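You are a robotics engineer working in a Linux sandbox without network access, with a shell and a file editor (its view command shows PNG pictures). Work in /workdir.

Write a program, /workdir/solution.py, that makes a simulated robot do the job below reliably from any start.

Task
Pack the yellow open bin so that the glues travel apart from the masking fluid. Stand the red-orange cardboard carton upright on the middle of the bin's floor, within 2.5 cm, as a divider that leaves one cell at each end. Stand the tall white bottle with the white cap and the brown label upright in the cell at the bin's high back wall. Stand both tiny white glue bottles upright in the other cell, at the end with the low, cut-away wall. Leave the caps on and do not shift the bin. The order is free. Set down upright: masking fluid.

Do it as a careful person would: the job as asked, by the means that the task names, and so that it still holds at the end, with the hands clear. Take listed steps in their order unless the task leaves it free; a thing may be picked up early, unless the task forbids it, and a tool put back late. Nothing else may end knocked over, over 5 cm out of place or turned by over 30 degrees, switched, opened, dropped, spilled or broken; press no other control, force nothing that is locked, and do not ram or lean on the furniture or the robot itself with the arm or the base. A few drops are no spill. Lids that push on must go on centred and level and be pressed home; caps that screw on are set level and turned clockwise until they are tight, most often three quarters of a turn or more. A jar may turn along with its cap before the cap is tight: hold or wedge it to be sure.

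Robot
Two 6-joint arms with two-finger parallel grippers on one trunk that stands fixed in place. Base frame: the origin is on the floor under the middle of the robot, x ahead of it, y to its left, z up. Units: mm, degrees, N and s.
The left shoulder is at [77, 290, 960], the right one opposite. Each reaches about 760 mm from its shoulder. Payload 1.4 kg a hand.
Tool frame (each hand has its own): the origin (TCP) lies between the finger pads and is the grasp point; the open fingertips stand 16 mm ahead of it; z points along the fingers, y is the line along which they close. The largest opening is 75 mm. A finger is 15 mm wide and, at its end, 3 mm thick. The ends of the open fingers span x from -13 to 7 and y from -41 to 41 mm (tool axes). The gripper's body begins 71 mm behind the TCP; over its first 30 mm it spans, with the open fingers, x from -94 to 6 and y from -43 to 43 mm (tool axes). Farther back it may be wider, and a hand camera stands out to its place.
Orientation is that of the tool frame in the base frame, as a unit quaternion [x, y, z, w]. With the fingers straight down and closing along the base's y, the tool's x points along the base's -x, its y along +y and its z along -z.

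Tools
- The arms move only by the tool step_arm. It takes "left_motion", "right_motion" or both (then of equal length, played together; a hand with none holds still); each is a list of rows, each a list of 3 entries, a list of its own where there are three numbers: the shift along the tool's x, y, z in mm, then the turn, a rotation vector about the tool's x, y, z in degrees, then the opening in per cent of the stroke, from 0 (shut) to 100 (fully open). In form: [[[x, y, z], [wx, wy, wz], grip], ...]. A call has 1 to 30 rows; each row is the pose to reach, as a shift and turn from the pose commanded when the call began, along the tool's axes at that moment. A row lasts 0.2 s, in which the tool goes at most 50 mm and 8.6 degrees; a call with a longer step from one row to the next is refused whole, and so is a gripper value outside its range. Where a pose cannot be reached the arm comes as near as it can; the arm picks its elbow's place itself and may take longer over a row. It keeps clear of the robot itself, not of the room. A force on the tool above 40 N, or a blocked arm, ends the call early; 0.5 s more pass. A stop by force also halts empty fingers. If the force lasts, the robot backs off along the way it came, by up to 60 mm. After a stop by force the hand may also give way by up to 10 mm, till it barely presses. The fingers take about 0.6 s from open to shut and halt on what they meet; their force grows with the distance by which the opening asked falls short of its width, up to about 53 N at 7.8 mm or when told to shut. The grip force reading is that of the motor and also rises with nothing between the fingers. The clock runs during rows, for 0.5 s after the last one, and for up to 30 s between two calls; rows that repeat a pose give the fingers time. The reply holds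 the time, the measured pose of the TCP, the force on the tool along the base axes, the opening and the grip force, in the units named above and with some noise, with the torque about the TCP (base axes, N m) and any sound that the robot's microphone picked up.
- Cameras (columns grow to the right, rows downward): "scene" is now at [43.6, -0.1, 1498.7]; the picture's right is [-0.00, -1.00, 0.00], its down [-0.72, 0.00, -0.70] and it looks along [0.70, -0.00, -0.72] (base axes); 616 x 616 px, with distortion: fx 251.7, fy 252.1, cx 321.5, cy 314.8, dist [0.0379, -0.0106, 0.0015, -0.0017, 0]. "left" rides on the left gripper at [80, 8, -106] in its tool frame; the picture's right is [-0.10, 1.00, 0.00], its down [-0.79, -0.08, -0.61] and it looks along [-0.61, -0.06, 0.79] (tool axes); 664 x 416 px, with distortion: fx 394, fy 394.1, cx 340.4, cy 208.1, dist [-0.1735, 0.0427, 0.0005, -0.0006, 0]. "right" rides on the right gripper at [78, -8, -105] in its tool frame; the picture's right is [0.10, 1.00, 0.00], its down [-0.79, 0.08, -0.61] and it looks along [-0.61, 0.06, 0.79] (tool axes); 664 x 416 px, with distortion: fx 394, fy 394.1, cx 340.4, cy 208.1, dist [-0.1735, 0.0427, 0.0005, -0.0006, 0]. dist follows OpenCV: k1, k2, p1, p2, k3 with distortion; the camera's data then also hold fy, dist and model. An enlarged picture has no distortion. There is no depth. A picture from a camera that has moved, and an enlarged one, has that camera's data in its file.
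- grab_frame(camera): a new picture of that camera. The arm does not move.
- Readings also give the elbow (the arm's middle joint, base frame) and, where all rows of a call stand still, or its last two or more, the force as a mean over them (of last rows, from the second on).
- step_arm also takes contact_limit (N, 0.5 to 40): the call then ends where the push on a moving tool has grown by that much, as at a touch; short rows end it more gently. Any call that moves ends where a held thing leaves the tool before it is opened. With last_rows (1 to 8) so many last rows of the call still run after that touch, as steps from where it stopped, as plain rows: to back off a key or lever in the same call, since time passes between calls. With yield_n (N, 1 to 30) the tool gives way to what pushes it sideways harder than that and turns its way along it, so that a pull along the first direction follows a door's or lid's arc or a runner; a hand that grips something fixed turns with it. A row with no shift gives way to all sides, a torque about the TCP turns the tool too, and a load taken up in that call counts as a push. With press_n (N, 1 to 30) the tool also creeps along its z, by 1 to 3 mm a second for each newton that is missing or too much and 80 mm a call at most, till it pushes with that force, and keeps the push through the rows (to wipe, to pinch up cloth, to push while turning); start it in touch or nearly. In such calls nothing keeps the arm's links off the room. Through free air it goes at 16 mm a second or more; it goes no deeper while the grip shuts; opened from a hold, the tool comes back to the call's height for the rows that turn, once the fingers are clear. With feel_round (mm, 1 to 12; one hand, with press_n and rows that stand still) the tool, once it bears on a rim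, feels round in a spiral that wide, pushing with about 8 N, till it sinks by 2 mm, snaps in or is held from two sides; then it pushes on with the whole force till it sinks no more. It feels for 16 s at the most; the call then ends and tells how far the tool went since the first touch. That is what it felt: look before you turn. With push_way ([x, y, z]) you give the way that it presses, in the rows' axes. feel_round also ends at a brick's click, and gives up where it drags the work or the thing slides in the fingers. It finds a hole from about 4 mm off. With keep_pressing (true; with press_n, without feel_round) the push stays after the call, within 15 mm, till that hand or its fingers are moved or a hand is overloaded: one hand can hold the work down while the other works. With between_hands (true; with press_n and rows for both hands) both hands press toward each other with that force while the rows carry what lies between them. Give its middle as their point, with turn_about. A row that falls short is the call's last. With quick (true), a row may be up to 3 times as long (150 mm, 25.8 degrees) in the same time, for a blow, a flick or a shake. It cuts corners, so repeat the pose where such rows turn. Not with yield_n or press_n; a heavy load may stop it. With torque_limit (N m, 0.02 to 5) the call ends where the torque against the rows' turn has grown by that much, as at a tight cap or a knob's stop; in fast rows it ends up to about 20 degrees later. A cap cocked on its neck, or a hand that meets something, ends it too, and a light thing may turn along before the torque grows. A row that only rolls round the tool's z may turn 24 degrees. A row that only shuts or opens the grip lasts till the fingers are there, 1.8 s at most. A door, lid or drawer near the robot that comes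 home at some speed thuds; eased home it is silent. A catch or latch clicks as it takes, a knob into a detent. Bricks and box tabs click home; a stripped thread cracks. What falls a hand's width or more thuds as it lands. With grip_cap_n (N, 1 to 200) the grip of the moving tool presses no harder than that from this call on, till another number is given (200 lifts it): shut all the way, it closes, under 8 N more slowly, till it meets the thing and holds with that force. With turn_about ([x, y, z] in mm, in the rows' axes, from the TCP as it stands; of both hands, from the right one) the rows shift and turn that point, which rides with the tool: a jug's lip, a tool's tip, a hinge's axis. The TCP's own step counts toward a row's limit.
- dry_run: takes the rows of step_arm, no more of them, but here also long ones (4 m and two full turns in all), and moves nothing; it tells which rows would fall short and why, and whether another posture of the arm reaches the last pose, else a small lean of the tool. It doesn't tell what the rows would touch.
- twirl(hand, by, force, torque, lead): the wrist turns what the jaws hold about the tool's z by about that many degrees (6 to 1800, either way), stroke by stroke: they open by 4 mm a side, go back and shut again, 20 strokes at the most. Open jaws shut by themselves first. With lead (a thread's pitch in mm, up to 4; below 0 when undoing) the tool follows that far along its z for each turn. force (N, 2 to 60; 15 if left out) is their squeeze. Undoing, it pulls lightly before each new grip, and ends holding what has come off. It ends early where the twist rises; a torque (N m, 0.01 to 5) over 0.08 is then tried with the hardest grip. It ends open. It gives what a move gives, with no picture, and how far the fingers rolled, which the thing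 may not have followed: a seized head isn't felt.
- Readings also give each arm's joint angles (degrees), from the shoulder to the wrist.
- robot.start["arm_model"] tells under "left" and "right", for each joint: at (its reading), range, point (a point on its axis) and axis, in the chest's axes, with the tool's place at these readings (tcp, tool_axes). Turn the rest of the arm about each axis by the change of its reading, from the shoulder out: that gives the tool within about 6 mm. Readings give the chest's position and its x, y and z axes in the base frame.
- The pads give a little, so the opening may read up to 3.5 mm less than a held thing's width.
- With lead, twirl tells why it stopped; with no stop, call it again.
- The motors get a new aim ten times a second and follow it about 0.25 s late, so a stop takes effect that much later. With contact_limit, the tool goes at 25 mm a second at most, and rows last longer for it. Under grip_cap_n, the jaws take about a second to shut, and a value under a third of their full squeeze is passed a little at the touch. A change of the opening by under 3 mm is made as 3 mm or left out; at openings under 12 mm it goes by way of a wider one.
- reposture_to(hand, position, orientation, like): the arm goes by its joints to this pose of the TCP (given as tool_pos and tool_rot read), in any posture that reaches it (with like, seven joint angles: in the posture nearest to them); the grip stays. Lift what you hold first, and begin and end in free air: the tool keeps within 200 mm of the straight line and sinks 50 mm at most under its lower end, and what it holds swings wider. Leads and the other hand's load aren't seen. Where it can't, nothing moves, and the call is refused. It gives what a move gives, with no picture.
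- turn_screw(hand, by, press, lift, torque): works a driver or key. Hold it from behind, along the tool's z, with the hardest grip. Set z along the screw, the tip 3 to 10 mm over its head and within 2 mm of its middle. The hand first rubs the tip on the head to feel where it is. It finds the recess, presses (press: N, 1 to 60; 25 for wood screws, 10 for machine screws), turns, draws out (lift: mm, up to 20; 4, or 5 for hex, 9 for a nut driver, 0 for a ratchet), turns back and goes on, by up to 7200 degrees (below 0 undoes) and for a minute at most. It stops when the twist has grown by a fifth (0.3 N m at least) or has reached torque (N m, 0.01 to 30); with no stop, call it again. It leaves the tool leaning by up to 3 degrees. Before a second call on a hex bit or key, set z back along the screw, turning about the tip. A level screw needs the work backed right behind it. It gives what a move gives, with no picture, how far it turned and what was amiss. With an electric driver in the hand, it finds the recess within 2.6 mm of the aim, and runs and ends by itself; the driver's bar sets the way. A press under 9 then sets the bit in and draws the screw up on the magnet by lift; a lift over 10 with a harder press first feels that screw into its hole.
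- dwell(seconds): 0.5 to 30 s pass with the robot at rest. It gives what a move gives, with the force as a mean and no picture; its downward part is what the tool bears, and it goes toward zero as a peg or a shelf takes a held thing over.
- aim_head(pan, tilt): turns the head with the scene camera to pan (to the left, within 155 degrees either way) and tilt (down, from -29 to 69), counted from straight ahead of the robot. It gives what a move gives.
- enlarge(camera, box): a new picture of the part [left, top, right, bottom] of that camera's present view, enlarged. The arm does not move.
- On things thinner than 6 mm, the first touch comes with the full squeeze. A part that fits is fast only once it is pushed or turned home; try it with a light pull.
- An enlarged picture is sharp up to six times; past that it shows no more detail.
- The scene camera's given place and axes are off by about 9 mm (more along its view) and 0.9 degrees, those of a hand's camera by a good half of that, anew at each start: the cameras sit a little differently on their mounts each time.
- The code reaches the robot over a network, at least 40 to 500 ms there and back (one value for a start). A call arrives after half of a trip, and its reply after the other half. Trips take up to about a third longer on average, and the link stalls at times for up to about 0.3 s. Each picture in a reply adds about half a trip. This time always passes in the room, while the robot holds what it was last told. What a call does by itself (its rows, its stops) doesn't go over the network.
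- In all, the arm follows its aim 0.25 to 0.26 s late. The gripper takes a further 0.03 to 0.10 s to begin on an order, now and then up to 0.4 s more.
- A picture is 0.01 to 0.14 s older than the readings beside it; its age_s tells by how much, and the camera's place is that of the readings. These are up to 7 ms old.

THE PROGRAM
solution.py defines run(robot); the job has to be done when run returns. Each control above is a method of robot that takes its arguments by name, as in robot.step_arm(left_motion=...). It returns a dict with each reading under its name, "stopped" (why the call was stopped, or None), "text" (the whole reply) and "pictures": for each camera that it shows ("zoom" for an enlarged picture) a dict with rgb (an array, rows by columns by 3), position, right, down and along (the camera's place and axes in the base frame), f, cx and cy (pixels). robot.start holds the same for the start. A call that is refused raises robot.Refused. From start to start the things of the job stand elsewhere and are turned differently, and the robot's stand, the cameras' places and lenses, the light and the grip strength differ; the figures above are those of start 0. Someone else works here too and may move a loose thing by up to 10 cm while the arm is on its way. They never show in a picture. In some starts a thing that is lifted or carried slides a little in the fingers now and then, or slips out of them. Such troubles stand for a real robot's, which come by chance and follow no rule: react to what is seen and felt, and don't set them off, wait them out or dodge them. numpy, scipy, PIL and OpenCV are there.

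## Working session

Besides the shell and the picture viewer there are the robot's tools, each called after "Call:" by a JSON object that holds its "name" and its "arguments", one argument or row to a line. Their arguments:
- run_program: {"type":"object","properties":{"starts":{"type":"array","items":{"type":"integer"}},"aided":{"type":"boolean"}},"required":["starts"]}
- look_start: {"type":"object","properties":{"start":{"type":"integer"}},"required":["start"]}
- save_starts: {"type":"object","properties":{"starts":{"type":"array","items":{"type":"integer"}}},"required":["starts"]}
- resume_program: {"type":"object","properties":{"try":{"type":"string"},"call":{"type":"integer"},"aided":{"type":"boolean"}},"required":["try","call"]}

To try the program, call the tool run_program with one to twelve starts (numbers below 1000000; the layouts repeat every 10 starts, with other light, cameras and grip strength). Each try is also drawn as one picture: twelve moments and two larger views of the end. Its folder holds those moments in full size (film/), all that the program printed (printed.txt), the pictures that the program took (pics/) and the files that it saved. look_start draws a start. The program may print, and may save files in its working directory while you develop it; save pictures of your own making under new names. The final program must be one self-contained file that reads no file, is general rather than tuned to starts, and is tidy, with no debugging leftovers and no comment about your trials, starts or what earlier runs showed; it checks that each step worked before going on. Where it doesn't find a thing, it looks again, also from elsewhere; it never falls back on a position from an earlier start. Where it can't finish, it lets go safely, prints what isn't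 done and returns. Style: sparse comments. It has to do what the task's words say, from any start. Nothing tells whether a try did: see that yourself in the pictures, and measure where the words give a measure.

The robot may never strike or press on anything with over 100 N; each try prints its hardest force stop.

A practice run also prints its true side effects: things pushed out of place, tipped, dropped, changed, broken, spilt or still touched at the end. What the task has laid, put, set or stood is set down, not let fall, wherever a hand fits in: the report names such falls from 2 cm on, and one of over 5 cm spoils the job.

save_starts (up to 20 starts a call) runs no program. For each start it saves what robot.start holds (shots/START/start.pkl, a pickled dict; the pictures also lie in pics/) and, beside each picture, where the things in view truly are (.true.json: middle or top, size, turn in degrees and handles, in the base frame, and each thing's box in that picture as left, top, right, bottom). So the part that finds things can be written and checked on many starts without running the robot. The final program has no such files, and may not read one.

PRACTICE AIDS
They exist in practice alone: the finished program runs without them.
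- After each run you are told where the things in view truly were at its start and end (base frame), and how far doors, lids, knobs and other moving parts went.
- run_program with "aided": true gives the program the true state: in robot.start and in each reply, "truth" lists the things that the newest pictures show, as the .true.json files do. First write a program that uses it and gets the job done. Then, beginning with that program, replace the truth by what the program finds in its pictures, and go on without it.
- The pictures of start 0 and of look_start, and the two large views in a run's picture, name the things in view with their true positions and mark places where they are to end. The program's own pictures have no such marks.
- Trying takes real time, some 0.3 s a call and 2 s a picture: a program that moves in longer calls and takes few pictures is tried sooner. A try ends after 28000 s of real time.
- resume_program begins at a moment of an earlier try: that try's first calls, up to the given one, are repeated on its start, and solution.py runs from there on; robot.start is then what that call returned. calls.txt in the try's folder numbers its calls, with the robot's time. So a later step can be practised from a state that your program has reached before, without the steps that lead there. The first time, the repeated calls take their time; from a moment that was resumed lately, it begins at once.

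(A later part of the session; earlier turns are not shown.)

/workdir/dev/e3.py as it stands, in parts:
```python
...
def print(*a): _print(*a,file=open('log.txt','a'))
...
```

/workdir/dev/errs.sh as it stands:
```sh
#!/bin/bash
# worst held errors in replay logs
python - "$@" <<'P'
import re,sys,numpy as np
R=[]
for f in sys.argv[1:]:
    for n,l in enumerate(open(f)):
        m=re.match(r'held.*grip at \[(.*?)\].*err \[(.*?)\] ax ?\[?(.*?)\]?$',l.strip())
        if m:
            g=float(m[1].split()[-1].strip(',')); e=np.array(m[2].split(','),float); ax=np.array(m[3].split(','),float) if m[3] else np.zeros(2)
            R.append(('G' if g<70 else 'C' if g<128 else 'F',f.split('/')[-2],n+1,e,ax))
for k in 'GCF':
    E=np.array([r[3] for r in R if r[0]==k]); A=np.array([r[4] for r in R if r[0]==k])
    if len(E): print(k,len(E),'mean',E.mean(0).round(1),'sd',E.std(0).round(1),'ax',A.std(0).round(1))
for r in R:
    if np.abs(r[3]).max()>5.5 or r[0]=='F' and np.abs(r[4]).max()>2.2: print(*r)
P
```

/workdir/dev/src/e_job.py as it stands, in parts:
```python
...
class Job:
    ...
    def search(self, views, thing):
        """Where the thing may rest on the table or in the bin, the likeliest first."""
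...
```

```bash
cd /workdir && cut -c1-220 runs/015_start3/log.txt | grep -n -v "^ *slide\|^look" | awk -F: '$1>345' | head -170
```

```text
349:PIC 44
350:PIC 45
351:held [439.5  74.6 757.4] 0.26 grip at [ 0.9  0.3 99.7] TRUE mid [4.0, -0.0, 79.0] tilt 2 err [0.2, 1.5, -0.4] ax 
352:TROUBLE injected
353:route 4.0 [[439.0, 75.0, 915.0], [495.0, -189.0, 915.0]]
354:right 9 to [ 441.8   74.4 1012.8] miss [ 1.7 -0.2 -1.8  0.6 -0.1 -0.1] F [-1.6 -3.  -2.7] w 58.5 None 283.8
355:right 15 to [ 495.4 -189.8 1014.5] miss [-0.84, -0.92, 0.02, -0.14, 0.37, -0.26] F [ 3.2  2.3 -0.3] w 58.5 None 287.7
356:right 9 to [ 494.  -187.6  879. ] miss [-2.3  1.3 -0.4  0.3  0.4  0.4] F [0.  0.1 2.5] w 58.5 None 290.3
357:right 15 to [ 495.5 -187.6  839.1] miss [ 1.2  0.   2.7 -0.1 -0.2  0.3] F [-0.9  0.3  1.7] w 58.5 None 294.2
358:touch [ 1.7 -0.4 -0.6] 0.25 TRUE mid [-256.0, -61.0, 63.0] tilt 1 err [2.0, -1.2, 1.6] ax 
359:right 3 to [ 495.5 -187.1  839.3] miss [0.0, 0.5, 0.2, 0.07, 0.01, 0.14] F [2.9 0.7 1.9] w 58.5 None 295.6
360:down [ 494.2 -187.5  739.6] 0.27 TRUE mid [-255.0, -61.0, 63.0] tilt 1 err [2.4, -1.1, 1.4] ax 
361:right 2 to [ 495.6 -187.5  839.4] miss [0.1, -0.4, 0.1, 0.02, -0.11, -0.01] F [1.4 0.6 0.4] w 74.5 None 296.9
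362:exit 0.0 [ 0.  0. 70.  0.  0.  0.]
363:right 6 to [ 447.9 -202.5  908.7] miss [ 2.8  0.5  3.   0.5 -0.7  0.2] F [6.2 2.8 0. ] w 74.5 None 299.0
364:right 3 to [ 444.  -202.4  975.8] miss [-1.1  0.4  0.1  0.2 -0.1  0.3] F [-0.9  0.1 -3. ] w 74.5 None 300.5
365:right 3 to [ 419.5 -204.1 1032.3] miss [-0.5 -1.3  2.5  0.2 -0.4  0.2] F [-0.2 -0.5 -3.2] w 74.5 None 302.0
366:right 9 to [ 280.3 -419.5 1100.4] miss [-0.07, 0.43, 0.49, 0.03, 0.14, -0.1] F [-2.3  3.1 -5.9] w 74.5 None 304.7
367:bin [437.8  70.6 740. ] 89.31 0.89
368:recheck first glue [442.5 130.5 744. ] [0.01, 0.01, 0.0] 0.72 [1.0]
369:recheck second glue [420.8 159.  744. ] [-0.0, 0.01, 0.0] 0.8 [0.7]
370:recheck carton [ 494.9 -187.9  740. ] [0.67, -0.42, 0.0] 0.87 [1.0]
371:recheck masking fluid [570.8 -64.1 740. ] [0.04, 0.01, 0.0] 0.75 [0.89]
372:option right 140.0 0.05 16.82
373:right 8 to [ 372.3 -217.9 1030.2] miss [0.64, -0.2, 0.49, -0.09, 0.58, -0.01] F [2.1 0.  3.8] w 74.5 None 309.9
374:right 4 to [ 395.4 -217.9  954.4] miss [-1.2 -0.2 -2.9 -0.2  0.4 -0. ] F [-0.2 -0.3  1.9] w 74.5 None 311.6
376:sight [-0.39, 0.01, 0.0] 0.93 [0.62]
377:PIC 46
378:right 4 to [ 440.2 -203.   896. ] miss [-2.2  0.6 -3.8  0.1  0.7  0.2] F [-4.9 -2.1 -0.3] w 74.5 None 314.7
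379:right 1 to [ 443.5 -204.2  898.8] miss [ 1.1 -0.5 -1.1 -0.2 -0.2 -0.2] F [ 1.1 -0.6 -1.6] w 74.5 None 315.7
381:sight [-0.46, -0.04, 0.0] 0.93 [0.66]
382:PIC 47
383:right 7 to [ 495.6 -189.2  834.9] miss [ 1.3 -1.2  0.2  0.1 -0.3 -0.5] F [-3.9 -1.3  1.6] w 74.5 None 319.1
385:sight [0.05, 0.17, 0.0] 0.89 [0.72]
386:PIC 48
387:right 1 to [ 497.3 -187.8  835.6] miss [ 3.  -0.1  0.8 -0.  -0.4 -0.2] F [ 3.3  1.  -1. ] w 74.5 None 321.2
388:right 1 to [ 496.6 -186.6  835.4] miss [ 2.2  1.1  0.7  0.5 -0.2  0.2] F [ 5.5  0.8 -0.9] w 74.5 None 322.3
389:right 1 to [ 493.5 -187.4  833. ] miss [-1.   0.3 -1.7 -0.1  0.3  0.2] F [ 4.   1.2 -0.9] w 74.5 None 323.3
390:right 2 to [ 492.7 -187.4  832.2] miss [-0.7, -0.1, -0.8, -0.02, 0.11, 0.01] F [1.4 0.3 1.7] w 58.9 None 324.6
391:right 3 to [ 493.  -188.   832.5] miss [0.3, -0.5, 0.3, 0.02, -0.11, -0.01] F [0.9, 0.7, -0.3] w 58.5 None 326.1
392:right 4 to [ 490.4 -187.6  864.5] miss [-2.9  0.3 -2.7 -0.1  0.5  0.1] F [ 0.2 -0.5 -3.4] w 58.5 None 327.7
394:  before TRUE mid [-254.0, -58.0, 94.0] tilt 0 err [2.6, -2.3, 0.2] ax 
398:PIC 49
399:PIC 50
400:held [ 491.6 -187.8  770.7] 0.5 grip at [-2.6  0.7 93.2] TRUE mid [-254.0, -58.0, 94.0] tilt 0 err [3.3, -0.9, 1.3] ax 
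401:goal [ 4. -0.  4.] -0.69
402:route 4.0 [[492.0, -188.0, 915.0], [438.0, 75.0, 915.0]]
403:right 8 to [ 489.8 -187.6 1010. ] miss [ 0.3 -0.5  2.1  0.1  0.   0.1] F [ 2.4 -1.  -2.1] w 58.5 None 332.9
405:  before TRUE mid [-254.0, -57.0, 240.0] tilt 0 err [3.7, -0.5, 1.3] ax 
409:PIC 51
410:PIC 52
411:held [ 493.6 -187.1  915.7] 0.92 grip at [-4.6  0.2 93.5] TRUE mid [-254.0, -57.0, 240.0] tilt 0 err [2.3, 2.5, 2.3] ax 
412:right 12 to [ 433.5   76.  1009.8] miss [0.2 1.  1.4 0.2 0.2 0.1] F [ -7.5 -12.4  -6.9] w 58.5 None 338.5
414:  before TRUE mid [7.0, 5.0, 239.0] tilt 1 err [2.0, 4.3, -0.1] ax 
418:PIC 53
419:PIC 54
420:held [436.1  76.3 916.3] 0.32 grip at [-3.2  0.1 94.4] TRUE mid [7.0, 5.0, 239.0] tilt 1 err [1.5, 3.0, 0.7] ax 
421:right 7 to [436.4  73.3 907.7] miss [ 1.6 -1.5 -0.5 -0.2 -0.2 -0.2] F [2.  3.8 0.1] w 58.5 None 343.1
423:  before TRUE mid [5.0, 3.0, 136.0] tilt 1 err [0.3, 3.2, 2.1] ax 
427:PIC 55
428:PIC 56
429:held [440.   74.9 813.4] 1.42 grip at [-3.1  0.1 92.9] TRUE mid [5.0, 3.0, 136.0] tilt 1 err [0.3, 3.7, 0.6] ax 
430:right 5 to [436.3  73.3 849.1] miss [ 1.6 -1.5 -1.6 -0.2 -0.  -0.3] F [-0.4, 0.7, 0.6] w 58.5 None 346.9
432:  before TRUE mid [3.0, 1.0, 79.0] tilt 1 err [0.7, 2.9, 0.8] ax 
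436:PIC 57
437:PIC 58
438:held [440.   72.6 756.1] 0.34 grip at [-3.1  0.1 93. ] TRUE mid [3.0, 1.0, 79.0] tilt 1 err [0.6, 3.0, 0.9] ax 
439:right 6 to [437.4  74.4 837.6] miss [ 2.5 -0.4  3.8  0.2 -0.2 -0.1] F [0.9 1.7 2. ] w 58.5 None 351.1
440:touch [ 3.  -0.1  0.7] 0.26 TRUE mid [5.0, 1.0, 67.0] tilt 1 err [1.3, 3.8, 0.3] ax 
441:right 3 to [437.9  74.8 837. ] miss [0.5, 0.5, -0.6, 0.22, -0.1, 0.07] F [-2.3 -2.6 -0.8] w 58.5 None 352.5
442:down [441.5  75.3 744.1] 0.48 TRUE mid [5.0, -0.0, 67.0] tilt 1 err [0.7, 3.3, 0.9] ax 
443:right 2 to [438.9  74.3 837.2] miss [1.0, -0.5, 0.2, 0.04, 0.0, -0.11] F [0.9 1.9 0.9] w 74.5 None 353.8
444:exit 0.0 [ 0.  0. 70.  0.  0.  0.]
445:right 6 to [389.5  73.6 902.7] miss [ 3.3 -0.7 -1.   0.3 -0.   0.1] F [ 2.5  2.8 -0.2] w 74.5 None 355.8
446:right 3 to [384.8  74.4 975.1] miss [-1.4 -0.1  1.4 -0.   0.2  0. ] F [-1.1 -3.  -2.4] w 74.5 None 357.2
447:right 3 to [ 361.8   75.8 1027.5] miss [ 0.7  1.4 -2.3 -0.3  0.2  0.1] F [1.5 2.1 2.6] w 74.5 None 358.7
448:right 15 to [ 278.  -419.8 1100.2] miss [-2.5  0.   0.3 -0.3  0.  -0.2] F [-1.4  2.2 -3.3] w 74.5 None 362.6
449:bin [437.8  70.6 740. ] 89.3 0.89
450:recheck first glue [442.5 130.7 744. ] [-0.0, 0.2, 0.0] 0.68 [1.0]
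451:recheck second glue [420.8 159.  744. ] [-0.03, 0.06, 0.0] 0.77 [0.7]
452:recheck carton [437.6  76.  744. ] [-3.9  0.8  0. ] 0.62 [0.74]
453:recheck masking fluid [570.8 -64.2 740. ] [-0.04, -0.06, 0.0] 0.75 [0.89]
454:INJECT move
455:option right 116.0 3.16 51.8
456:option right 122.0 3.1 51.8
457:option right 110.0 3.2 51.8
458:right 12 to [ 411.7 -210.9 1027.6] miss [-0.9 -0.9 -2.1  0.1  0.7 -0.2] F [-0.2 -0.7  1.7] w 74.5 None 369.9
459:right 5 to [ 437.8 -211.   943.2] miss [0.2, -0.85, -0.25, -0.27, 0.33, -0.26] F [1.  0.7 2.3] w 74.5 None 371.7
463:sight [ 1.8 -2.1  0. ] 0.47 [0.6]
464:PIC 59
465:right 4 to [ 480.6 -156.4  912.6] miss [-0.3  2.9  1.9  0.3 -0.   0.4] F [-5.6 -0.8  1.1] w 74.5 None 375.9
469:sight [0.05, -0.22, 0.0] 0.47 [0.61]
470:PIC 60
471:right 1 to [ 484.3 -158.8  912.8] miss [ 3.4  0.8  2.1  0.3 -0.3 -0.2] F [-1.4  0.6  2.6] w 74.5 None 378.8
472:right 1 to [ 481.1 -160.4  908.8] miss [ 0.3 -0.9 -1.9  0.   0.4 -0.2] F [3.4 0.4 0.5] w 74.5 None 379.9
473:right 6 to [ 520.6 -105.4  876.4] miss [-2.   1.  -1.4  0.   0.7  0.1] F [-2.8 -1.3  1.5] w 74.5 None 381.9
474:right 1 to [ 523.7 -107.1  878.3] miss [ 1.1 -0.6  0.5 -0.  -0.1 -0. ] F [-2.5  0.4 -0.3] w 74.5 None 383.0
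478:sight [0.43, 0.7, 0.0] 0.45 [0.45]
479:PIC 61
480:right 1 to [ 525.1 -105.1  879.4] miss [ 2.   0.8  1.5  0.4 -0.  -0.1] F [-0.4 -1.7  1.6] w 74.5 None 385.6
481:right 1 to [ 525.6 -104.8  880.1] miss [ 2.5  1.1  2.2  0.3 -0.5  0. ] F [ 2.4 -1.5 -0.7] w 74.5 None 386.6
482:right 1 to [ 523.5 -104.8  877.5] miss [ 0.4  1.1 -0.4  0.1 -0.1  0.1] F [-0.5 -1.2  0.1] w 74.5 None 387.7
483:right 2 to [ 523.8 -105.7  877.2] miss [0.3, -0.9, -0.3, -0.01, 0.06, -0.27] F [-5.6 -1.1  0.3] w 34.6 None 389.1
484:right 6 to [ 535.2 -100.5  895.1] miss [11.1  5.4 18.   1.5 -4.5  0.6] F [-1.4  0.1 -2.8] w 0.0 None 391.2
485:right 4 to [544.7 -98.5 951.3] miss [ 9.1  2.1 21.4  0.7 -2.9  0.1] F [-0.8  0.3 -3.4] w 0.0 None 392.9
486:TROUBLE the masking fluid is not in the fingers
487:right 2 to [546.3 -97.8 958.1] miss [ 1.5  0.7  6.8  0.3 -1.  -0.1] F [-1.  -1.  -2.4] w 75.1 None 394.1
488:exit 0.0 [ 0.  0. 70.  0.  0.  0.]
489:right 5 to [ 503.4 -150.8  998.3] miss [ 2.1  1.6 15.8  0.7 -2.3  0.4] F [4.1 0.5 0.3] w 75.1 None 396.0
490:right 3 to [ 497.9 -151.1 1059.8] miss [-3.3  1.2  7.3  0.3 -1.3  0.5] F [-2.2  0.1 -3.4] w 75.1 None 397.5
491:right 3 to [ 473.8 -152.9 1062.6] miss [-2.3 -0.6 10.1  0.  -0.7  0.1] F [3.8 0.  0.7] w 75.1 None 398.9
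492:right 13 to [ 279.8 -421.6 1100.8] miss [-0.2 -1.5  0.9  0.5 -1.   0.1] F [ 0.6  1.4 -2.5] w 75.1 None 402.4
493:bin [437.8  70.6 740. ] 89.31 0.89
494:recheck first glue [442.6 130.7 744. ] [0.03, 0.02, 0.0] 0.68 [1.0]
495:recheck second glue [420.8 159.1 744. ] [0.0, 0.01, 0.0] 0.77 [0.7]
496:recheck carton [437.6  76.1 744. ] [-0.06, 0.03, 0.0] 0.63 [0.74]
497:search masking fluid [(0.75, [571.0, -64.0, 740.0]), (0.74, [571.0, -64.0, 740.0]), (0.35, [717.0, -131.0, 740.0]), (0.34, [704.0, -129.0, 740.0])]
498:closer [(0.75, [571.0, -64.0, 740.0]), (0.75, [571.0, -64.0, 740.0]), (0.35, [717.0, -132.0, 740.0])]
499:PIC 62
500:PIC 63
501:PIC 64
502:option right 116.0 1.22 14.31
503:right 11 to [ 412.2  -99.8 1025. ] miss [-2.8 -2.3 -4.9 -0.9  0.5 -0.1] F [-0.1  0.4  2.6] w 75.1 None 412.1
504:right 5 to [438.4 -99.1 940.7] miss [-1.7 -1.6 -3.  -0.7  0.4  0.1] F [-0.6  0.8  3.4] w 75.1 None 413.9
505:right 1 to [439.9 -97.5 943. ] miss [-0.19, -0.03, -0.68, -0.04, -0.05, 0.02] F [-2.7 -1.8  0.7] w 75.1 None 415.0
509:sight [0.07, 0.08, 0.0] 0.85 [0.61]
510:PIC 65
511:right 4 to [506.8 -80.9 910.1] miss [ 1.2 -0.1 -0.7 -0.  -0.3  0.1] F [-5.2 -1.9  1.1] w 75.1 None 418.6
513:sight [-1.3 -0.2  0. ] 0.71 [0.62]
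514:PIC 66
515:right 6 to [570.6 -64.5 878.7] miss [0.95, -0.18, 0.84, 0.24, -0.31, 0.13] F [-4.6 -1.8  1.3] w 75.1 None 421.9
517:sight [-0.37, -0.05, 0.0] 0.8 [0.44]
518:PIC 67
519:right 2 to [572.  -64.4 879.9] miss [1.3 0.1 0.7 0.2 0.  0.1] F [ 2.7  2.7 -0.2] w 54.5 None 424.1
520:right 6 to [573.3 -64.6 881.4] miss [ 1.3 -0.2  1.6  0.3 -0.2  0.3] F [-3.1 -1.  -3.7] w 54.5 None 426.1
521:right 4 to [589.1 -57.5 963.1] miss [15.2  7.4 46.8  3.5 -6.8 -0.2] F [0.4, 0.0, -0.2] w 0.0 stopped in row 4 (right hand): the held thing left the tool; the commanded pose is now the measured one 429.2
522:TROUBLE the masking fluid is not in the fingers
523:right 2 to [589.  -57.2 963.1] miss [-0.1, 0.3, 0.0, 0.01, 0.1, 0.17] F [-0.8 -1.3  0.6] w 75.1 None 431.0
524:exit 0.0 [ 0.  0. 70.  0.  0.  0.]
525:right 5 to [520.  -76.8 982.3] miss [-0.3 -0.9 -3.2 -0.1  0.2  0.2] F [ 6.8  2.5 -1. ] w 75.1 None 432.9
526:right 4 to [ 519.8  -75.5 1056.3] miss [-0.43, 0.35, 0.82, -0.18, 0.18, 0.16] F [-0.2 -0.9 -3.3] w 75.1 None 434.5
527:right 2 to [ 494.5  -75.3 1058. ] miss [-0.7  0.5  2.5  0.2 -0.1 -0.1] F [4.6 1.9 2.4] w 75.1 None 435.8
528:right 13 to [ 281.2 -420.7 1097.6] miss [ 1.1 -0.6 -2.3  0.   0.1 -0.1] F [-1.8  2.8 -4.6] w 75.1 None 439.2
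529:bin [437.8  70.6 740. ] 89.31 0.89
530:recheck first glue [442.5 130.7 744. ] [-0.02, -0.02, 0.0] 0.68 [1.0]
531:recheck second glue [420.8 159.1 744. ] [-0.01, -0.01, 0.0] 0.77 [0.7]
532:recheck carton [437.6  76.  744. ] [-0.01, -0.01, 0.0] 0.63 [0.74]
533:search masking fluid [(0.75, [568.0, -62.0, 740.0]), (0.71, [568.0, -62.0, 740.0]), (0.36, [717.0, -130.0, 740.0]), (0.36, [704.0, -128.0, 740.0])]
534:closer [(0.76, [568.0, -62.0, 740.0]), (0.75, [568.0, -62.0, 740.0]), (0.32, [719.0, -130.0, 740.0])]
535:PIC 68
536:PIC 69
537:PIC 70
538:option right 116.0 1.62 14.31
539:option right 122.0 1.23 14.31
540:right 11 to [ 408.7  -95.6 1025. ] miss [-3.7 -0.7 -4.8 -0.5  0.9  0. ] F [-2.9 -2.4 -0.8] w 75.1 None 449.0
541:right 5 to [436.7 -92.9 945. ] miss [-0.8  2.1  1.4  0.1  0.   0.2] F [-0.2  0.9  1.9] w 75.1 None 450.9
545:sight [-0.29, -0.01, 0.0] 0.84 [0.59]
546:PIC 71
547:right 4 to [504.  -78.3 912.3] miss [ 1.6  0.1  1.6  0.3 -0.3  0.1] F [-5.  -1.6  1. ] w 75.1 None 455.1
549:sight [-1.8 -0.3  0. ] 0.76 [0.61]
550:PIC 72
551:right 1 to [502.8 -76.8 911.7] miss [ 2.1  1.9  1.   0.3 -0.5 -0. ] F [ 1.6 -0.3 -2.1] w 75.1 None 457.2
552:right 1 to [501.4 -78.6 910.5] miss [0.7, 0.01, -0.23, 0.33, 0.16, 0.42] F [-0.4  0.4 -1.9] w 75.1 None 458.2
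553:right 6 to [565.6 -63.8 877.9] miss [-0.4 -1.9  0.1 -0.   0.  -0.1] F [-8.1 -3.5  1.2] w 75.1 None 460.2
555:sight [-0.06, -0.04, 0.0] 0.83 [0.44]
556:PIC 73
557:right 2 to [566.6 -61.6 880.2] miss [ 0.   2.5  0.9  0.3 -0.1  0.5] F [-2.6 -1.9 -0.2] w 55.3 None 462.4
558:right 6 to [567.8 -62.7 881.8] miss [ 1.3 -1.   1.6  0.1 -0.2  0.1] F [-0.3  0.1 -3.3] w 55.3 None 464.5
559:right 4 to [569.9 -61.1 915.9] miss [ 1.8  1.7 -0.8  0.2 -0.5  0.1] F [-0.5 -0.7 -6.7] w 54.7 None 466.2
561:  before TRUE mid [-129.0, -132.0, 135.0] tilt 0 err [0.7, -0.1, -1.9] ax [0.0, -0.4]
```

```bash
cd /workdir/dev && cat src/a_geom.py src/b_models.py src/c_view.py
```

```text
import collections
import contextlib
import copy
import functools
import itertools

import cv2
import numpy as np
from scipy.spatial import ConvexHull
from scipy.spatial.transform import Rotation

UP = np.array([0.0, 0.0, 1.0])


# ---------------------------------------------------------------- geometry

def turn(*degrees):
    return Rotation.from_rotvec(np.radians(np.ravel(degrees))).as_matrix()


def turn_of(rot):
    return np.degrees(Rotation.from_matrix(rot).as_rotvec())


def unit(v):
    return v / np.maximum(np.linalg.norm(v, axis=-1, keepdims=True), 1e-9)


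def wrap(angle, period=360):
    return (angle + period / 2) % period - period / 2


def bearing(v):
    return np.degrees(np.arctan2(v[1], v[0]))


def hand_rot(heading, pitch):
    """Fingers closing level, swung forward from straight down by pitch."""
    return turn(0, 0, heading) @ turn(0, -pitch, 0) @ np.diag([-1.0, 1.0, -1.0])


class Pose:
    def __init__(self, pos=(0, 0, 0), rot=np.eye(3)):
        self.pos, self.rot = np.array(pos, float), np.array(rot, float)

    def __matmul__(self, other):
        return Pose(self.rot @ other.pos + self.pos, self.rot @ other.rot)

    def __call__(self, points):
        return np.asarray(points, float) @ self.rot.T + self.pos

    def local(self, points):
        return (np.asarray(points, float) - self.pos) @ self.rot

    def inv(self):
        return Pose(-self.pos @ self.rot, self.rot.T)

    def shifted(self, *by):
        return Pose(self.pos + np.ravel(by), self.rot)

    def changed(self, delta, about=None):
        """Shifted by delta[:3] and turned by delta[3:] about a point."""
        about = self.pos if about is None else about
        rot = turn(delta[3:])
        return Pose(about + rot @ (self.pos - about) + delta[:3], rot @ self.rot)

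    def delta(self, other):
        return np.r_[other.pos - self.pos, turn_of(other.rot @ self.rot.T)]

    @property
    def yaw(self):
        return bearing(self.rot[:, 0])

    @property
    def tilt(self):
        return np.degrees(np.arccos(np.clip(self.rot[2, 2], -1, 1)))


def twist(shift, about):
    return np.r_[shift(about) - about, turn_of(shift.rot)]


def between(a, b, mm, degrees):
    """Poses from a (left out) to b in steps of at most that size."""
    delta = a.delta(b)
    count = int(max(np.linalg.norm(delta[:3]) / mm, np.linalg.norm(delta[3:]) / degrees)) + 1
    return [a.changed(delta * (i + 1) / count) for i in range(count)]


def axes6(rot):
    return np.kron(np.eye(2), rot)


def covariance(spread):
    return np.diag(np.square(spread, dtype=float)) if np.ndim(spread) == 1 else spread


class Convex:
    def __init__(self, points):
        hull = ConvexHull(points)
        self.corners = hull.points[hull.vertices]
        _, first, face = np.unique(hull.equations.round(5), axis=0, return_index=True, return_inverse=True)
        self.normals, self.offsets = hull.equations[first, :3], hull.equations[first, 3]
        face = face.ravel()
        edges = [(*np.delete(tri, k), face[i], face[j]) for i, tri in enumerate(hull.simplices)
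                 for k, j in enumerate(hull.neighbors[i]) if face[i] < face[j]]
        a, b, self.left, self.right = np.array(edges).T
        self.a, self.b = hull.points[a], hull.points[b]

    def distance(self, points):
        return (points @ self.normals.T + self.offsets).max(-1)

    def entry(self, eye, rays, margin=0.0):
        """Where rays from the eye enter the part, in ray lengths; inf where they miss."""
        slope = rays @ self.normals.T
        t = (margin - self.offsets - self.normals @ eye) / np.where(np.abs(slope) < 1e-9, 1e-9, slope)
        enter = np.where(slope < 0, t, -np.inf).max(-1)
        leave = np.where(slope >= 0, t, np.inf).min(-1)
        return np.where((enter < leave) & (leave > 0), enter, np.inf)


def along_edges(a, b, spacing):
    ends = np.cumsum(np.linalg.norm(b - a, axis=1))
    s = np.arange(spacing / 2, ends[-1], spacing)
    i = np.searchsorted(ends, s)
    way = unit(b - a)[i]
    return b[i] - way * (ends[i] - s)[:, None], way


class Solid:
    """A union of convex parts."""

    def __init__(self, *parts):
        self.parts = [Convex(np.array(p, float)) for p in parts]
        self.corners = np.vstack([p.corners for p in self.parts])
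        self.middle = (self.corners.min(0) + self.corners.max(0)) / 2
        self.bounds = Convex(np.array(box(*zip(self.corners.min(0), self.corners.max(0)))))

    def distance(self, points):
        gaps = self.bounds.distance(points)
        near = gaps < 50
        gaps[near] = np.min([p.distance(points[near]) for p in self.parts], axis=0)
        return gaps

    def entry(self, eye, rays, margin=0.0):
        depths = self.bounds.entry(eye, rays, margin)
        near = depths < np.inf
        depths[near] = np.min([p.entry(eye, rays[near], margin) for p in self.parts], axis=0)
        return depths

    def skeleton(self):
        return np.vstack([self.corners] + [np.r_[along_edges(p.a, p.b, 12)[0], [p.corners.mean(0)]] for p in self.parts])

    def outline(self, eye, spacing, inner=False):
        """Points of the silhouette as seen from the eye (with inner, of each part), and their outward ways."""
        points, outs = [], []
        for part in self.parts:
            front = part.normals @ eye + part.offsets > 0
            rim = front[part.left] != front[part.right]
            if rim.any():
                p, way = along_edges(part.a[rim], part.b[rim], spacing)
                out = unit(np.cross(way, p - eye))
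                points.append(p)
                outs.append(out * np.sign(((p - part.corners.mean(0)) * out).sum(1))[:, None])
        if not points:
            return np.zeros((0, 3)), np.zeros((0, 3))
        points, outs = np.vstack(points), np.vstack(outs)
        free = self.entry(eye, points + 0.3 * outs - eye) > (0.997 if inner else 1e9)
        return points[free], outs[free]


def box(xs, ys, zs):
    return list(itertools.product(xs, ys, zs))


def prism(corners, zs):
    return [(x, y, z) for x, y in corners for z in zs]


def lathe(profile, sides=20):
    angles = np.arange(sides) * 2 * np.pi / sides
    grow = 1 + (np.pi / sides) ** 2 / 6
    return [(grow * r * np.cos(a), grow * r * np.sin(a), z) for r, z in profile for a in angles]


# ---------------------------------------------------------------- shapes (mm)

TABLE = 740.0
FLOOR = 4.0
RIM = 125.0
# Sections of a finger: z, the two ends in x, the thickness.
FINGER = [(15, -4.5, 7, 3), (-1, -19, 6, 6.5), (-26, -41, 6, 11.5), (-54, -94, 7, 25), (-71, -94, 7, 25)]


def bin_solid():
    """x runs toward the low wall; the walls lean out a little."""
    def part(corners, zs):
        return [(x + np.sign(x) * 4 * z / RIM, y + np.sign(y) * 2 * z / RIM, z) for x, y in corners for z in zs]

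    def slab(xs, ys, zs):
        return part(itertools.product(xs, ys), zs)

    parts = [slab((-113.5, -110.5), (-69.5, 69.5), (0, RIM)), slab((110.5, 113.5), (-69.5, 69.5), (0, 70)),
             slab((-110.5, 110.5), (-69, 69), (0, FLOOR)), slab((-110.5, -102), (-66, 66), (105, 118))]
    for s in (1, -1):
        wall = [(-111, 72), (111, 72), (-113.5, 69.5), (113.5, 69.5), (-113.5, 69), (113.5, 69)]
        parts += [part([(x, s * y) for x, y in wall], (0, RIM)), slab((110.5, 113.5), (s * 69.5, s * 61.5), (0, RIM))]
    return Solid(*parts)


def finger_parts(width, levels):
    return [[(x, s * (width / 2 + y), z) for z, x0, x1, thick in pair for x in (x0, x1) for y in (0, thick)]
            for s in (1, -1) for pair in zip(levels, levels[1:])]


def jaw_parts(width):
    return finger_parts(width, FINGER) + [box((-94, 7), (-43, 43), (-88, -62))]


def hand_parts(width):
    def drum(radius, z0, z1):
        return np.array(lathe([(radius, z0), (radius, z1)], 10)) - [44, 0, 0]

    return jaw_parts(width) + [box((-92, -70), (-18, 18), (-106, -86)), drum(29, -145, -86), drum(75, -260, -140),
                               box((-16, 80), (-13, 13), (-122, -111)), box((68, 102), (-23, 23), (-129, -97))]


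# ---------------------------------------------------------------- pictures

WAYS = 16


def ramp(x, low, high):
    return np.clip((x - low) / (high - low), 0, 1)


def yellow(rgb):
    r, g, b = np.moveaxis(rgb, -1, 0)
    return (g - b) / (g + b + 20) * ramp(g / (r + 1), 0.62, 0.72)


def red(rgb):
    r, g, b = np.moveaxis(rgb, -1, 0)
    return (r - g) / (r + g + 20) * ramp((r - b) / (r + b + 20), 0.10, 0.18)


def pale(rgb):
    top, low = rgb.max(-1), rgb.min(-1)
    return ramp((top - low) / (top + 20), 0.50, 0.36)


def white(rgb):
    return pale(rgb) * ramp(rgb.max(-1), 45, 75)


def dark(rgb):
    return ramp(rgb.max(-1), 190, 140)


class Kind:
    def __init__(self, solid, colour=None, spacing=3.0, contrast=10.0, margin=0.0):
        self.solid, self.colour, self.spacing, self.contrast, self.margin = solid, colour, spacing, contrast, margin
        self.vivid = colour in (yellow, red)
        self.floor = 0.5 * (colour in (pale, white))  # White takes on the hue and shade of what is near.

    def gate(self, inner, outer):
        if not self.vivid:
            return self.floor + (1 - self.floor) * self.colour(inner)
        amount = np.maximum(self.colour(inner), 0.01)
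        return ramp(amount, 0.07, 0.13) * ramp(self.colour(outer) / amount, 0.75, 0.55)


BIN = Kind(bin_solid(), yellow, 4.0)
CARTON = Kind(Solid(box((-30, 30), (-30, 30), (0, 125))), red)
FLUID = Kind(Solid(lathe([(25, 0), (28, 4), (28, 153), (26, 161), (21, 168), (14, 172)]),
                   lathe([(15.3, 173), (15.3, 206.5)]), lathe([(15, 206.5), (15, 207)])), pale, 3.0, 7.0)
GLUE = Kind(Solid(lathe([(9.5, 0), (11, 2), (11, 28), (9.5, 32)], 14), lathe([(9.7, 32), (9.7, 44)], 14),
                  lathe([(7.8, 44), (7.6, 55.5)], 14), lathe([(7.5, 55.5), (7.5, 56)], 14)), white, 1.5, 7.0)


@functools.lru_cache(None)
def hand_kind(parts, width):
    return Kind(Solid(*parts(width)), margin=2.0)


class Thing:
    def __init__(self, name, kind, pose=None):
        self.name, self.kind, self.pose = name, kind, pose

    def at(self, pose):
        return Thing(self.name, self.kind, pose)

    @property
    def middle(self):
        return self.pose(self.kind.solid.middle)

    @property
    def upright(self):
        return self.pose.tilt < 15

    def gap(self, other):
        """About how far two things are apart, leaving out what lies at the table's level."""
        gaps = []
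        for a, b in ((self, other), (other, self)):
            points = a.pose(a.kind.solid.skeleton)
            points = points[points[:, 2] > TABLE + FLOOR + 14]
            gaps.append(b.kind.solid.distance(b.pose.local(points)).min(initial=np.inf))
        return min(gaps)

    @property
    def height(self):
        """Of the lowest point, over the table."""
        return self.pose(self.kind.solid.corners)[:, 2].min() - TABLE


class View:
    """A picture with its camera; pose has the axes right, down, along."""

    def __init__(self, picture):
        self.rgb = cv2.GaussianBlur(np.asarray(picture["rgb"], np.float32), (0, 0), 0.7)
        axes = np.array([picture["right"], picture["down"], picture["along"]], float).T
        self.pose = Pose(picture["position"], Rotation.from_matrix(axes).as_matrix())
        self.focal = np.array([picture["f"], picture.get("fy", picture["f"])], float)
        self.centre = np.array([picture["cx"], picture["cy"]], float)
        self.dist = np.array(picture.get("dist", np.zeros(5)), float)
        self.size = np.array(self.rgb.shape[1::-1])
        self.blockers = []
        self.edge_maps = {}

    def project(self, points):
        p = self.pose.local(points)
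        depth = np.maximum(p[..., 2], 0.55 * np.hypot(p[..., 0], p[..., 1]) + 1e-6)
        x, y = p[..., 0] / depth, p[..., 1] / depth
        if self.dist.any():
            k1, k2, p1, p2, k3 = self.dist
            r2 = x * x + y * y
            gain = 1 + r2 * (k1 + r2 * (k2 + r2 * k3))
            x, y = (x * gain + 2 * p1 * x * y + p2 * (r2 + 2 * x * x),
                    y * gain + 2 * p2 * x * y + p1 * (r2 + 2 * y * y))
        return np.stack([x, y], -1) * self.focal + self.centre

    def scale(self, point):
        """Pixels to the millimetre at a point."""
        return self.focal[0] / max(self.pose.local(point)[2], 60.0)

    def inside(self, pixels, margin=3):
        return ((pixels > margin) & (pixels < self.size - 1 - margin)).all(-1)

    def sample(self, pixels):
        grid = pixels.astype(np.float32).reshape(len(pixels), -1, 2)
        values = cv2.remap(self.rgb, grid, None, cv2.INTER_LINEAR, borderMode=cv2.BORDER_REPLICATE)
        return values.reshape(pixels.shape[:-1] + (3,))

    def shows(self, points, name=None):
        seen = self.inside(self.project(points))
        for other in self.blockers:
            if other.name != name:
                eye = other.pose.local(self.pose.pos)
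                seen &= other.kind.solid.entry(eye, other.pose.local(points) - eye, other.kind.margin) > 0.995
        return seen

    def outline(self, thing):
        """The thing's outline: its points, and their outward normals in the picture."""
        kind, pose = thing.kind, thing.pose
        points, outs = kind.solid.outline(pose.local(self.pose.pos), kind.spacing, kind.colour in (pale, white))
        points, outs = pose(points), outs @ pose.rot.T
        pixels = self.project(points)
        way = unit(self.project(points + 0.2 * np.cross(outs, unit(points - self.pose.pos))) - pixels)
        normals = way[:, ::-1] * [1, -1]
        return points, normals * np.sign(((self.project(points + 0.2 * outs) - pixels) * normals).sum(1))[:, None]

    def edge_map(self, kind, radius):
        """For each outward way, how well an edge of this kind shows near each pixel."""
        if (kind, radius) not in self.edge_maps:
            gx, gy = (cv2.Sobel(self.rgb, cv2.CV_32F, *order) for order in ((1, 0), (0, 1)))
            rows, cols = np.nonzero(cv2.Canny(*(np.int16(8 * g) for g in (gx, gy)), 60, 100, L2gradient=True))
            gradient = np.stack([gx[rows, cols], gy[rows, cols]], -1) / 4
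            gradient = gradient[np.arange(len(rows)), (gradient ** 2).sum(-1).argmax(1)]
            strength = 1 - 1 / (1 + (gradient ** 2).sum(1) / kind.contrast ** 2)
            pixels, normals = np.c_[cols, rows], unit(gradient)
            sides = [self.rgb[tuple(np.clip(np.rint(pixels + k * normals), 0, self.size - 1).astype(int).T[::-1])]
                     for k in (-3, 3)]
            maps = np.zeros((WAYS,) + self.rgb.shape[:2], np.uint8)
            for sign in (1, -1):
                value = 255 * strength * kind.gate(*sides[::sign])
                for lean in (-0.5, 0.5):
                    maps[way_index(sign * normals, lean), rows, cols] = value
            disc = cv2.getStructuringElement(cv2.MORPH_ELLIPSE, (2 * radius + 1,) * 2)
            self.edge_maps[kind, radius] = np.array([cv2.GaussianBlur(cv2.dilate(m, disc), (0, 0), radius / 2)
                                                     for m in maps])
        return self.edge_maps[kind, radius]

    def match(self, kind, radius, points, normals):
        pixels = self.project(points)
        cols, rows = np.moveaxis(np.clip(np.rint(pixels), 0, self.size - 1).astype(int), -1, 0)
        return self.edge_map(kind, radius)[way_index(normals), rows, cols] * self.inside(pixels) / 255


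def way_index(normals, lean=0.0):
    return np.rint(np.arctan2(normals[:, 1], normals[:, 0]) * WAYS / (2 * np.pi) + lean).astype(int) % WAYS


class Trace:
    """The edges that a picture shows near the outline of a thing."""

    def __init__(self, view, thing, reach):
        points, normals = view.outline(thing)
        seen = view.shows(points, thing.name)
        self.view, self.count, self.share = view, int(seen.sum()), seen.sum() / max(len(seen), 1)
        if not self.count:
            return
        self.points, self.normals = thing.pose.local(points[seen]), normals[seen]
        self.pixels = view.project(points[seen])
        steps = np.arange(-int(reach) - 5, int(reach) + 6)
        line = self.pixels[:, None] + self.normals[:, None] * steps[:, None]
        way = self.normals[:, None, ::-1] * [1, -1]
        profile = np.mean([view.sample(line + k * way) for k in (-1.5, 0, 1.5)], axis=0)
        slope = np.linalg.norm(profile[:, 4:-2] - profile[:, 2:-4], axis=-1)
        before, here, after = slope[:, :-2], slope[:, 1:-1], slope[:, 2:]
        peak = (here > before) & (here >= after) & view.inside(line[:, 4:-4], 1)
        self.offsets = steps[4:-4] + 0.5 * (after - before) / np.maximum(2 * here - before - after, 1e-6) * peak
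        self.strength = peak * here ** 2 / (here ** 2 + thing.kind.contrast ** 2)
        self.strength *= thing.kind.gate(profile[:, 1:-7], profile[:, 7:-1])

    def targets(self, pose, sigma):
        now = ((self.view.project(pose(self.points)) - self.pixels) * self.normals).sum(1)
        weights = self.strength * np.exp(-0.5 * ((self.offsets - now[:, None]) / sigma) ** 2)
        total = weights.sum(1)
        miss = (weights * self.offsets).sum(1) / (total + 1e-9) - now
        return miss, total / (total + 0.15), weights.max(1)

    def slopes(self, pose, about):
        world = pose(self.points)
        base = self.view.project(world)
        shift = np.stack([((self.view.project(world + 0.1 * e) - base) * self.normals).sum(1) / 0.1
                          for e in np.eye(3)], 1)
        return np.c_[shift, np.radians(np.cross(world - about, shift))]


class Fit:
    """The rigid shift that lays the outlines of (view, thing) sightings on the pictures' edges.

    spread is the prior on the shift (mm) and turn (degrees) about the given point: six widths or a covariance.
    """

    def __init__(self, sightings, about, spread, reach, shift=Pose()):
        stiff = np.linalg.inv(covariance(spread))
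        sigmas = [reach / 2]
        while sigmas[-1] > 1.3:
            sigmas.append(max(1.2, sigmas[-1] * 0.6))
        for sigma in sigmas + sigmas[-1:]:
            traces = [(Trace(view, thing.at(shift @ thing.pose), 2.5 * sigma), thing.pose) for view, thing in sightings]
            active = [(t, pose, t.slopes(shift @ pose, shift(about))) for t, pose in traces if t.count]
            for _ in range(4):
                info, pull = stiff.copy(), -stiff @ twist(shift, about)
                for trace, pose, slope in active:
                    miss, weight, _ = trace.targets(shift @ pose, sigma)
                    weight = weight / (4 * sigma ** 2)
                    info += slope.T @ (slope * weight[:, None])
                    pull += slope.T @ (weight * miss)
                shift = shift.changed(np.linalg.solve(info, pull), shift(about))
        self.shift, self.cov = shift, np.linalg.inv(info)
        hits = np.array([t.targets(shift @ pose, 1.5)[2].sum() if t.count else 0.0 for t, pose in traces])
        self.counts = np.array([t.count for t, _ in traces])
        self.shares = np.array([t.share for t, _ in traces])
        self.supports = hits / (self.counts + 5)
        self.support = hits.sum() / (self.counts.sum() + 5)
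        self.score = self.support * min(1, 0.4 + 0.75 * self.shares.max())
        self.merit = hits.sum() - 0.3 * self.counts.sum() - 0.5 * twist(shift, about) @ stiff @ twist(shift, about)


def align(sightings, about, spread):
    """Like Fit, but from the likeliest of many shifts drawn from the prior."""
    draws = np.random.default_rng(0).normal(size=(2500, 6)) * np.linspace(0, 1.5, 2500)[:, None] ** 0.5
    shifts = draws @ np.linalg.cholesky(covariance(spread)).T
    rots = Rotation.from_rotvec(np.radians(shifts[:, 3:])).as_matrix()
    scores = -0.25 * (draws ** 2).sum(1)
    for view, thing in sightings:
        points, normals = view.outline(thing)
        seen = np.flatnonzero(view.shows(points, thing.name))[::2]
        if len(seen):
            moved = (points[seen] - about) @ rots.transpose(0, 2, 1) + (about + shifts[:, :3])[:, None]
            scores += view.match(thing.kind, 6, moved, normals[seen]).sum(1)
    starts = [Pose().changed(shifts[i], about) for i in np.argsort(-scores)[:4]]
    return max((Fit(sightings, about, spread, 10, start) for start in starts + [Pose()]), key=lambda f: f.merit)


def rest(kind, rot, spots):
    """Where the origin lies when the thing, so turned, rests with its middle over the spots."""
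    offset = -rot @ kind.solid.middle
    offset[2] = -(kind.solid.corners @ rot[2]).min()
    return spots + offset


def scan(view, thing, rots, spots, radius, count=4):
    """The likeliest poses of a thing that rests on one of the spots."""
    kind = thing.kind
    pixels = view.project(spots + [0, 0, kind.solid.middle[2] * rots[0][2, 2]])
    spots, pixels = spots[view.inside(pixels)], pixels[view.inside(pixels)].astype(int)
    if kind.vivid:
        spots = spots[cv2.blur(kind.colour(view.rgb), (3 * radius,) * 2)[pixels[:, 1], pixels[:, 0]] > 0.1]
    cells = np.unique(spots[:, :2] // 100, axis=0, return_inverse=True)[1].ravel()
    found = []
    for rot, cell in itertools.product(rots, np.unique(cells)):
        places = rest(kind, rot, spots[cells == cell])
        points, normals = view.outline(thing.at(Pose(places.mean(0), rot)))
        pick = np.linspace(0, len(points) - 1, 70).astype(int)
        moved = (points[pick] - places.mean(0)) + places[:, None]
        match = view.match(kind, radius, moved, normals[pick])
        best = np.argsort(-match.mean(1))[:60]
        seen = view.shows(moved[best], thing.name)
        scores = (match[best] * seen).sum(1) / (seen.sum(1) + 15)
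        found += [(score, Pose(place, rot)) for score, place in zip(scores, places[best]) if score > 0.25]
    kept = []
    for _, pose in sorted(found, key=lambda f: -f[0]):
        if len(kept) < count and all(np.linalg.norm(thing.at(pose).middle - k.middle) > 15 for k in kept):
            kept.append(thing.at(pose))
    return kept


def grid(xs, ys, step):
    return np.array(box(np.arange(*xs, step), np.arange(*ys, step), [TABLE]))
```

```bash
cd /workdir/dev && cat sh.py; python sh.py 015_start3 59-61 560 3; cat stat.sh; ls; grep -h "^sight" ../runs/01[2345]_start*/log.txt | wc -l
```

```text
import sys,glob,cv2,numpy as np
d=sorted(glob.glob(f'/workdir/runs/{sys.argv[1]}*'))[-1]
ns=[]
for a in sys.argv[2].split(','):
    lo,_,hi=a.partition('-'); ns+=range(int(lo),int(hi or lo)+1)
w=int(sys.argv[3]) if len(sys.argv)>3 else 400; n=int(sys.argv[4]) if len(sys.argv)>4 else 4
ims=[cv2.imread(f'{d}/dbg_{i:03d}.jpg') for i in ns]; ims=[i for i in ims if i is not None]
h=min(int(w*416/664) if any(i.shape[1]==664 for i in ims) else w,w)
ims=[cv2.resize(i,(int(i.shape[1]*h/i.shape[0]),h),interpolation=cv2.INTER_AREA) for i in ims]
ims=[cv2.copyMakeBorder(i,0,0,0,max(0,w-i.shape[1]),0)[:,:w] for i in ims]
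while len(ims)%n: ims.append(ims[0]*0)
cv2.imwrite('/workdir/dev/m0.png',np.vstack([np.hstack(ims[i:i+n]) for i in range(0,len(ims),n)]))
#!/bin/bash
# stat.sh 014 : digest of a batch
cd /workdir/dev; R=$(ls ../runs | grep "^$1_")
python slides.py $R | grep -v -E 'rows (1[0-9]|2[0-9]) shift\(world\) \[ ?-? ?[0-9]+\. +-?[0-9]+\. +-?[0-8]\.\]' | cut -c1-170
python moves.py $R | grep -v brush
./errs.sh ../runs/$1_start*/log.txt
grep -H -e TROUBLE -e 'still there' -e '^hunt' -e Traceback ../runs/$1_start*/log.txt | cut -c9-200
base.py
build.py
devtail.py
e1.py
e2.py
e3.py
errs.sh
herr.pkl
hook_dump.py
htest.py
kin.py
lib.py
looks.py
m0.png
m1.png
m2.png
moves.py
replay.py
rp.sh
sh.py
sh2.py
slides.py
src
src_v1
stat.sh
stest.py
surv.py
t1.py
t10.py
t11.py
t12.py
t13.py
t14.py
t15.py
t16.py
t17.py
t18.py
t2.py
t3.py
t4.py
t5.py
t6.py
t7.py
t8.py
t9.py
v
ws
wtest.py
294
```

View /workdir/dev/m0.png

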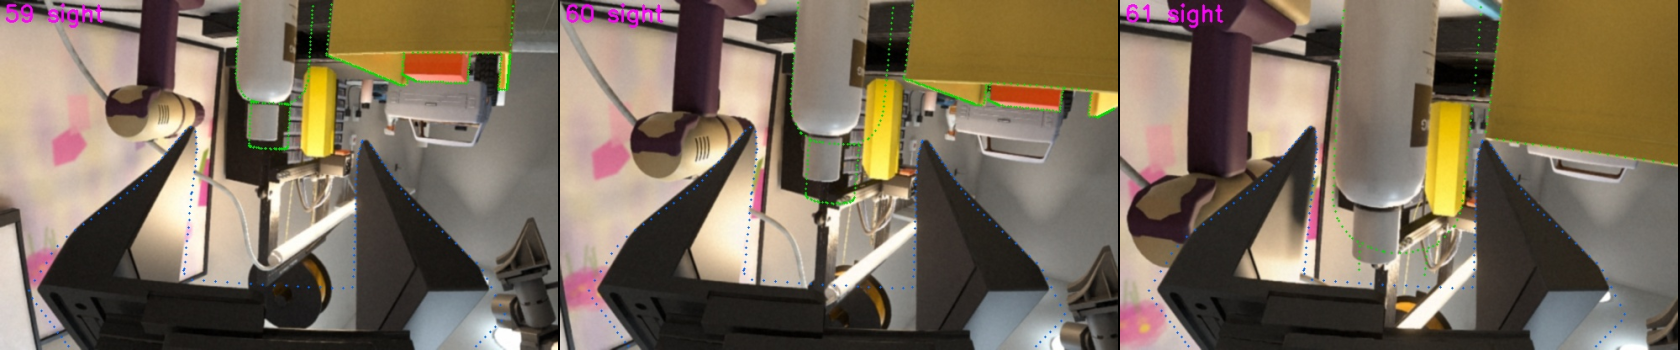

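```bash
cd /workdir/dev && cat > sights.py <<'EOF'
import glob,re,sys,collections,numpy as np
S=collections.defaultdict(list)
for f in sorted(sum([glob.glob(f'/workdir/runs/{r}_start*/log.txt') for r in sys.argv[1:]],[])):
    pend=[]
    for l in open(f):
        if l.startswith('sight'):
            m=re.search(r'\] ([\d.]+) \[([\d.]+)\]',l); pend.append((float(m[1]),float(m[2]),f.split('/')[-2],len(pend)))
        elif l.startswith('held') and pend:
            z=float(re.search(r'grip at \[([^\]]*)\]',l)[1].replace(',',' ').split()[2])
            S['glue' if z<65 else 'carton' if z<115 else 'fluid']+=pend; pend=[]
        elif l.startswith('TROUBLE'): S['bad']+=pend; pend=[]
for k,v in S.items():
    v.sort(); print(k,len(v),np.percentile([x[0] for x in v],[5,25,50]),v[:10])
EOF
python sights.py 012 014 015
```

```text
glue 132 [0.611 0.67  0.7  ] [(0.45, 0.64, '012_start13', 2), (0.56, 1.0, '015_start5', 0), (0.58, 1.0, '015_start5', 0), (0.59, 1.0, '012_start14', 0), (0.59, 1.0, '012_start15', 2), (0.6, 1.0, '012_start14', 0), (0.6, 1.0, '015_start4', 0), (0.62, 1.0, '012_start12', 0), (0.62, 1.0, '015_start5', 0), (0.63, 0.57, '014_start23', 2)]
carton 69 [0.766 0.86  0.9  ] [(0.51, 0.6, '014_start21', 0), (0.52, 0.66, '014_start21', 1), (0.73, 0.63, '014_start20', 2), (0.75, 0.66, '014_start22', 2), (0.79, 0.74, '014_start21', 2), (0.8, 0.63, '012_start14', 2), (0.8, 0.69, '012_start19', 2), (0.81, 0.63, '014_start24', 2), (0.82, 0.73, '012_start19', 1), (0.83, 0.72, '012_start12', 2)]
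fluid 72 [0.69 0.76 0.81] [(0.65, 0.64, '015_start16', 1), (0.67, 0.62, '014_start26', 1), (0.69, 0.62, '012_start14', 1), (0.69, 0.62, '015_start4', 1), (0.69, 0.62, '015_start4', 1), (0.72, 0.45, '012_start14', 2), (0.73, 0.44, '014_start20', 2), (0.73, 0.46, '012_start18', 2), (0.73, 0.46, '015_start16', 2), (0.74, 0.46, '015_start16', 2)]
bad 21 [0.04 0.22 0.34] [(0.04, 0.63, '015_start16', 0), (0.04, 0.63, '015_start5', 0), (0.04, 0.64, '015_start3', 0), (0.08, 0.66, '015_start4', 0), (0.15, 1.0, '015_start16', 0), (0.22, 1.0, '015_start3', 0), (0.31, 0.62, '015_start4', 1), (0.31, 1.0, '015_start4', 0), (0.32, 0.62, '015_start16', 0), (0.33, 0.61, '015_start5', 0)]
```

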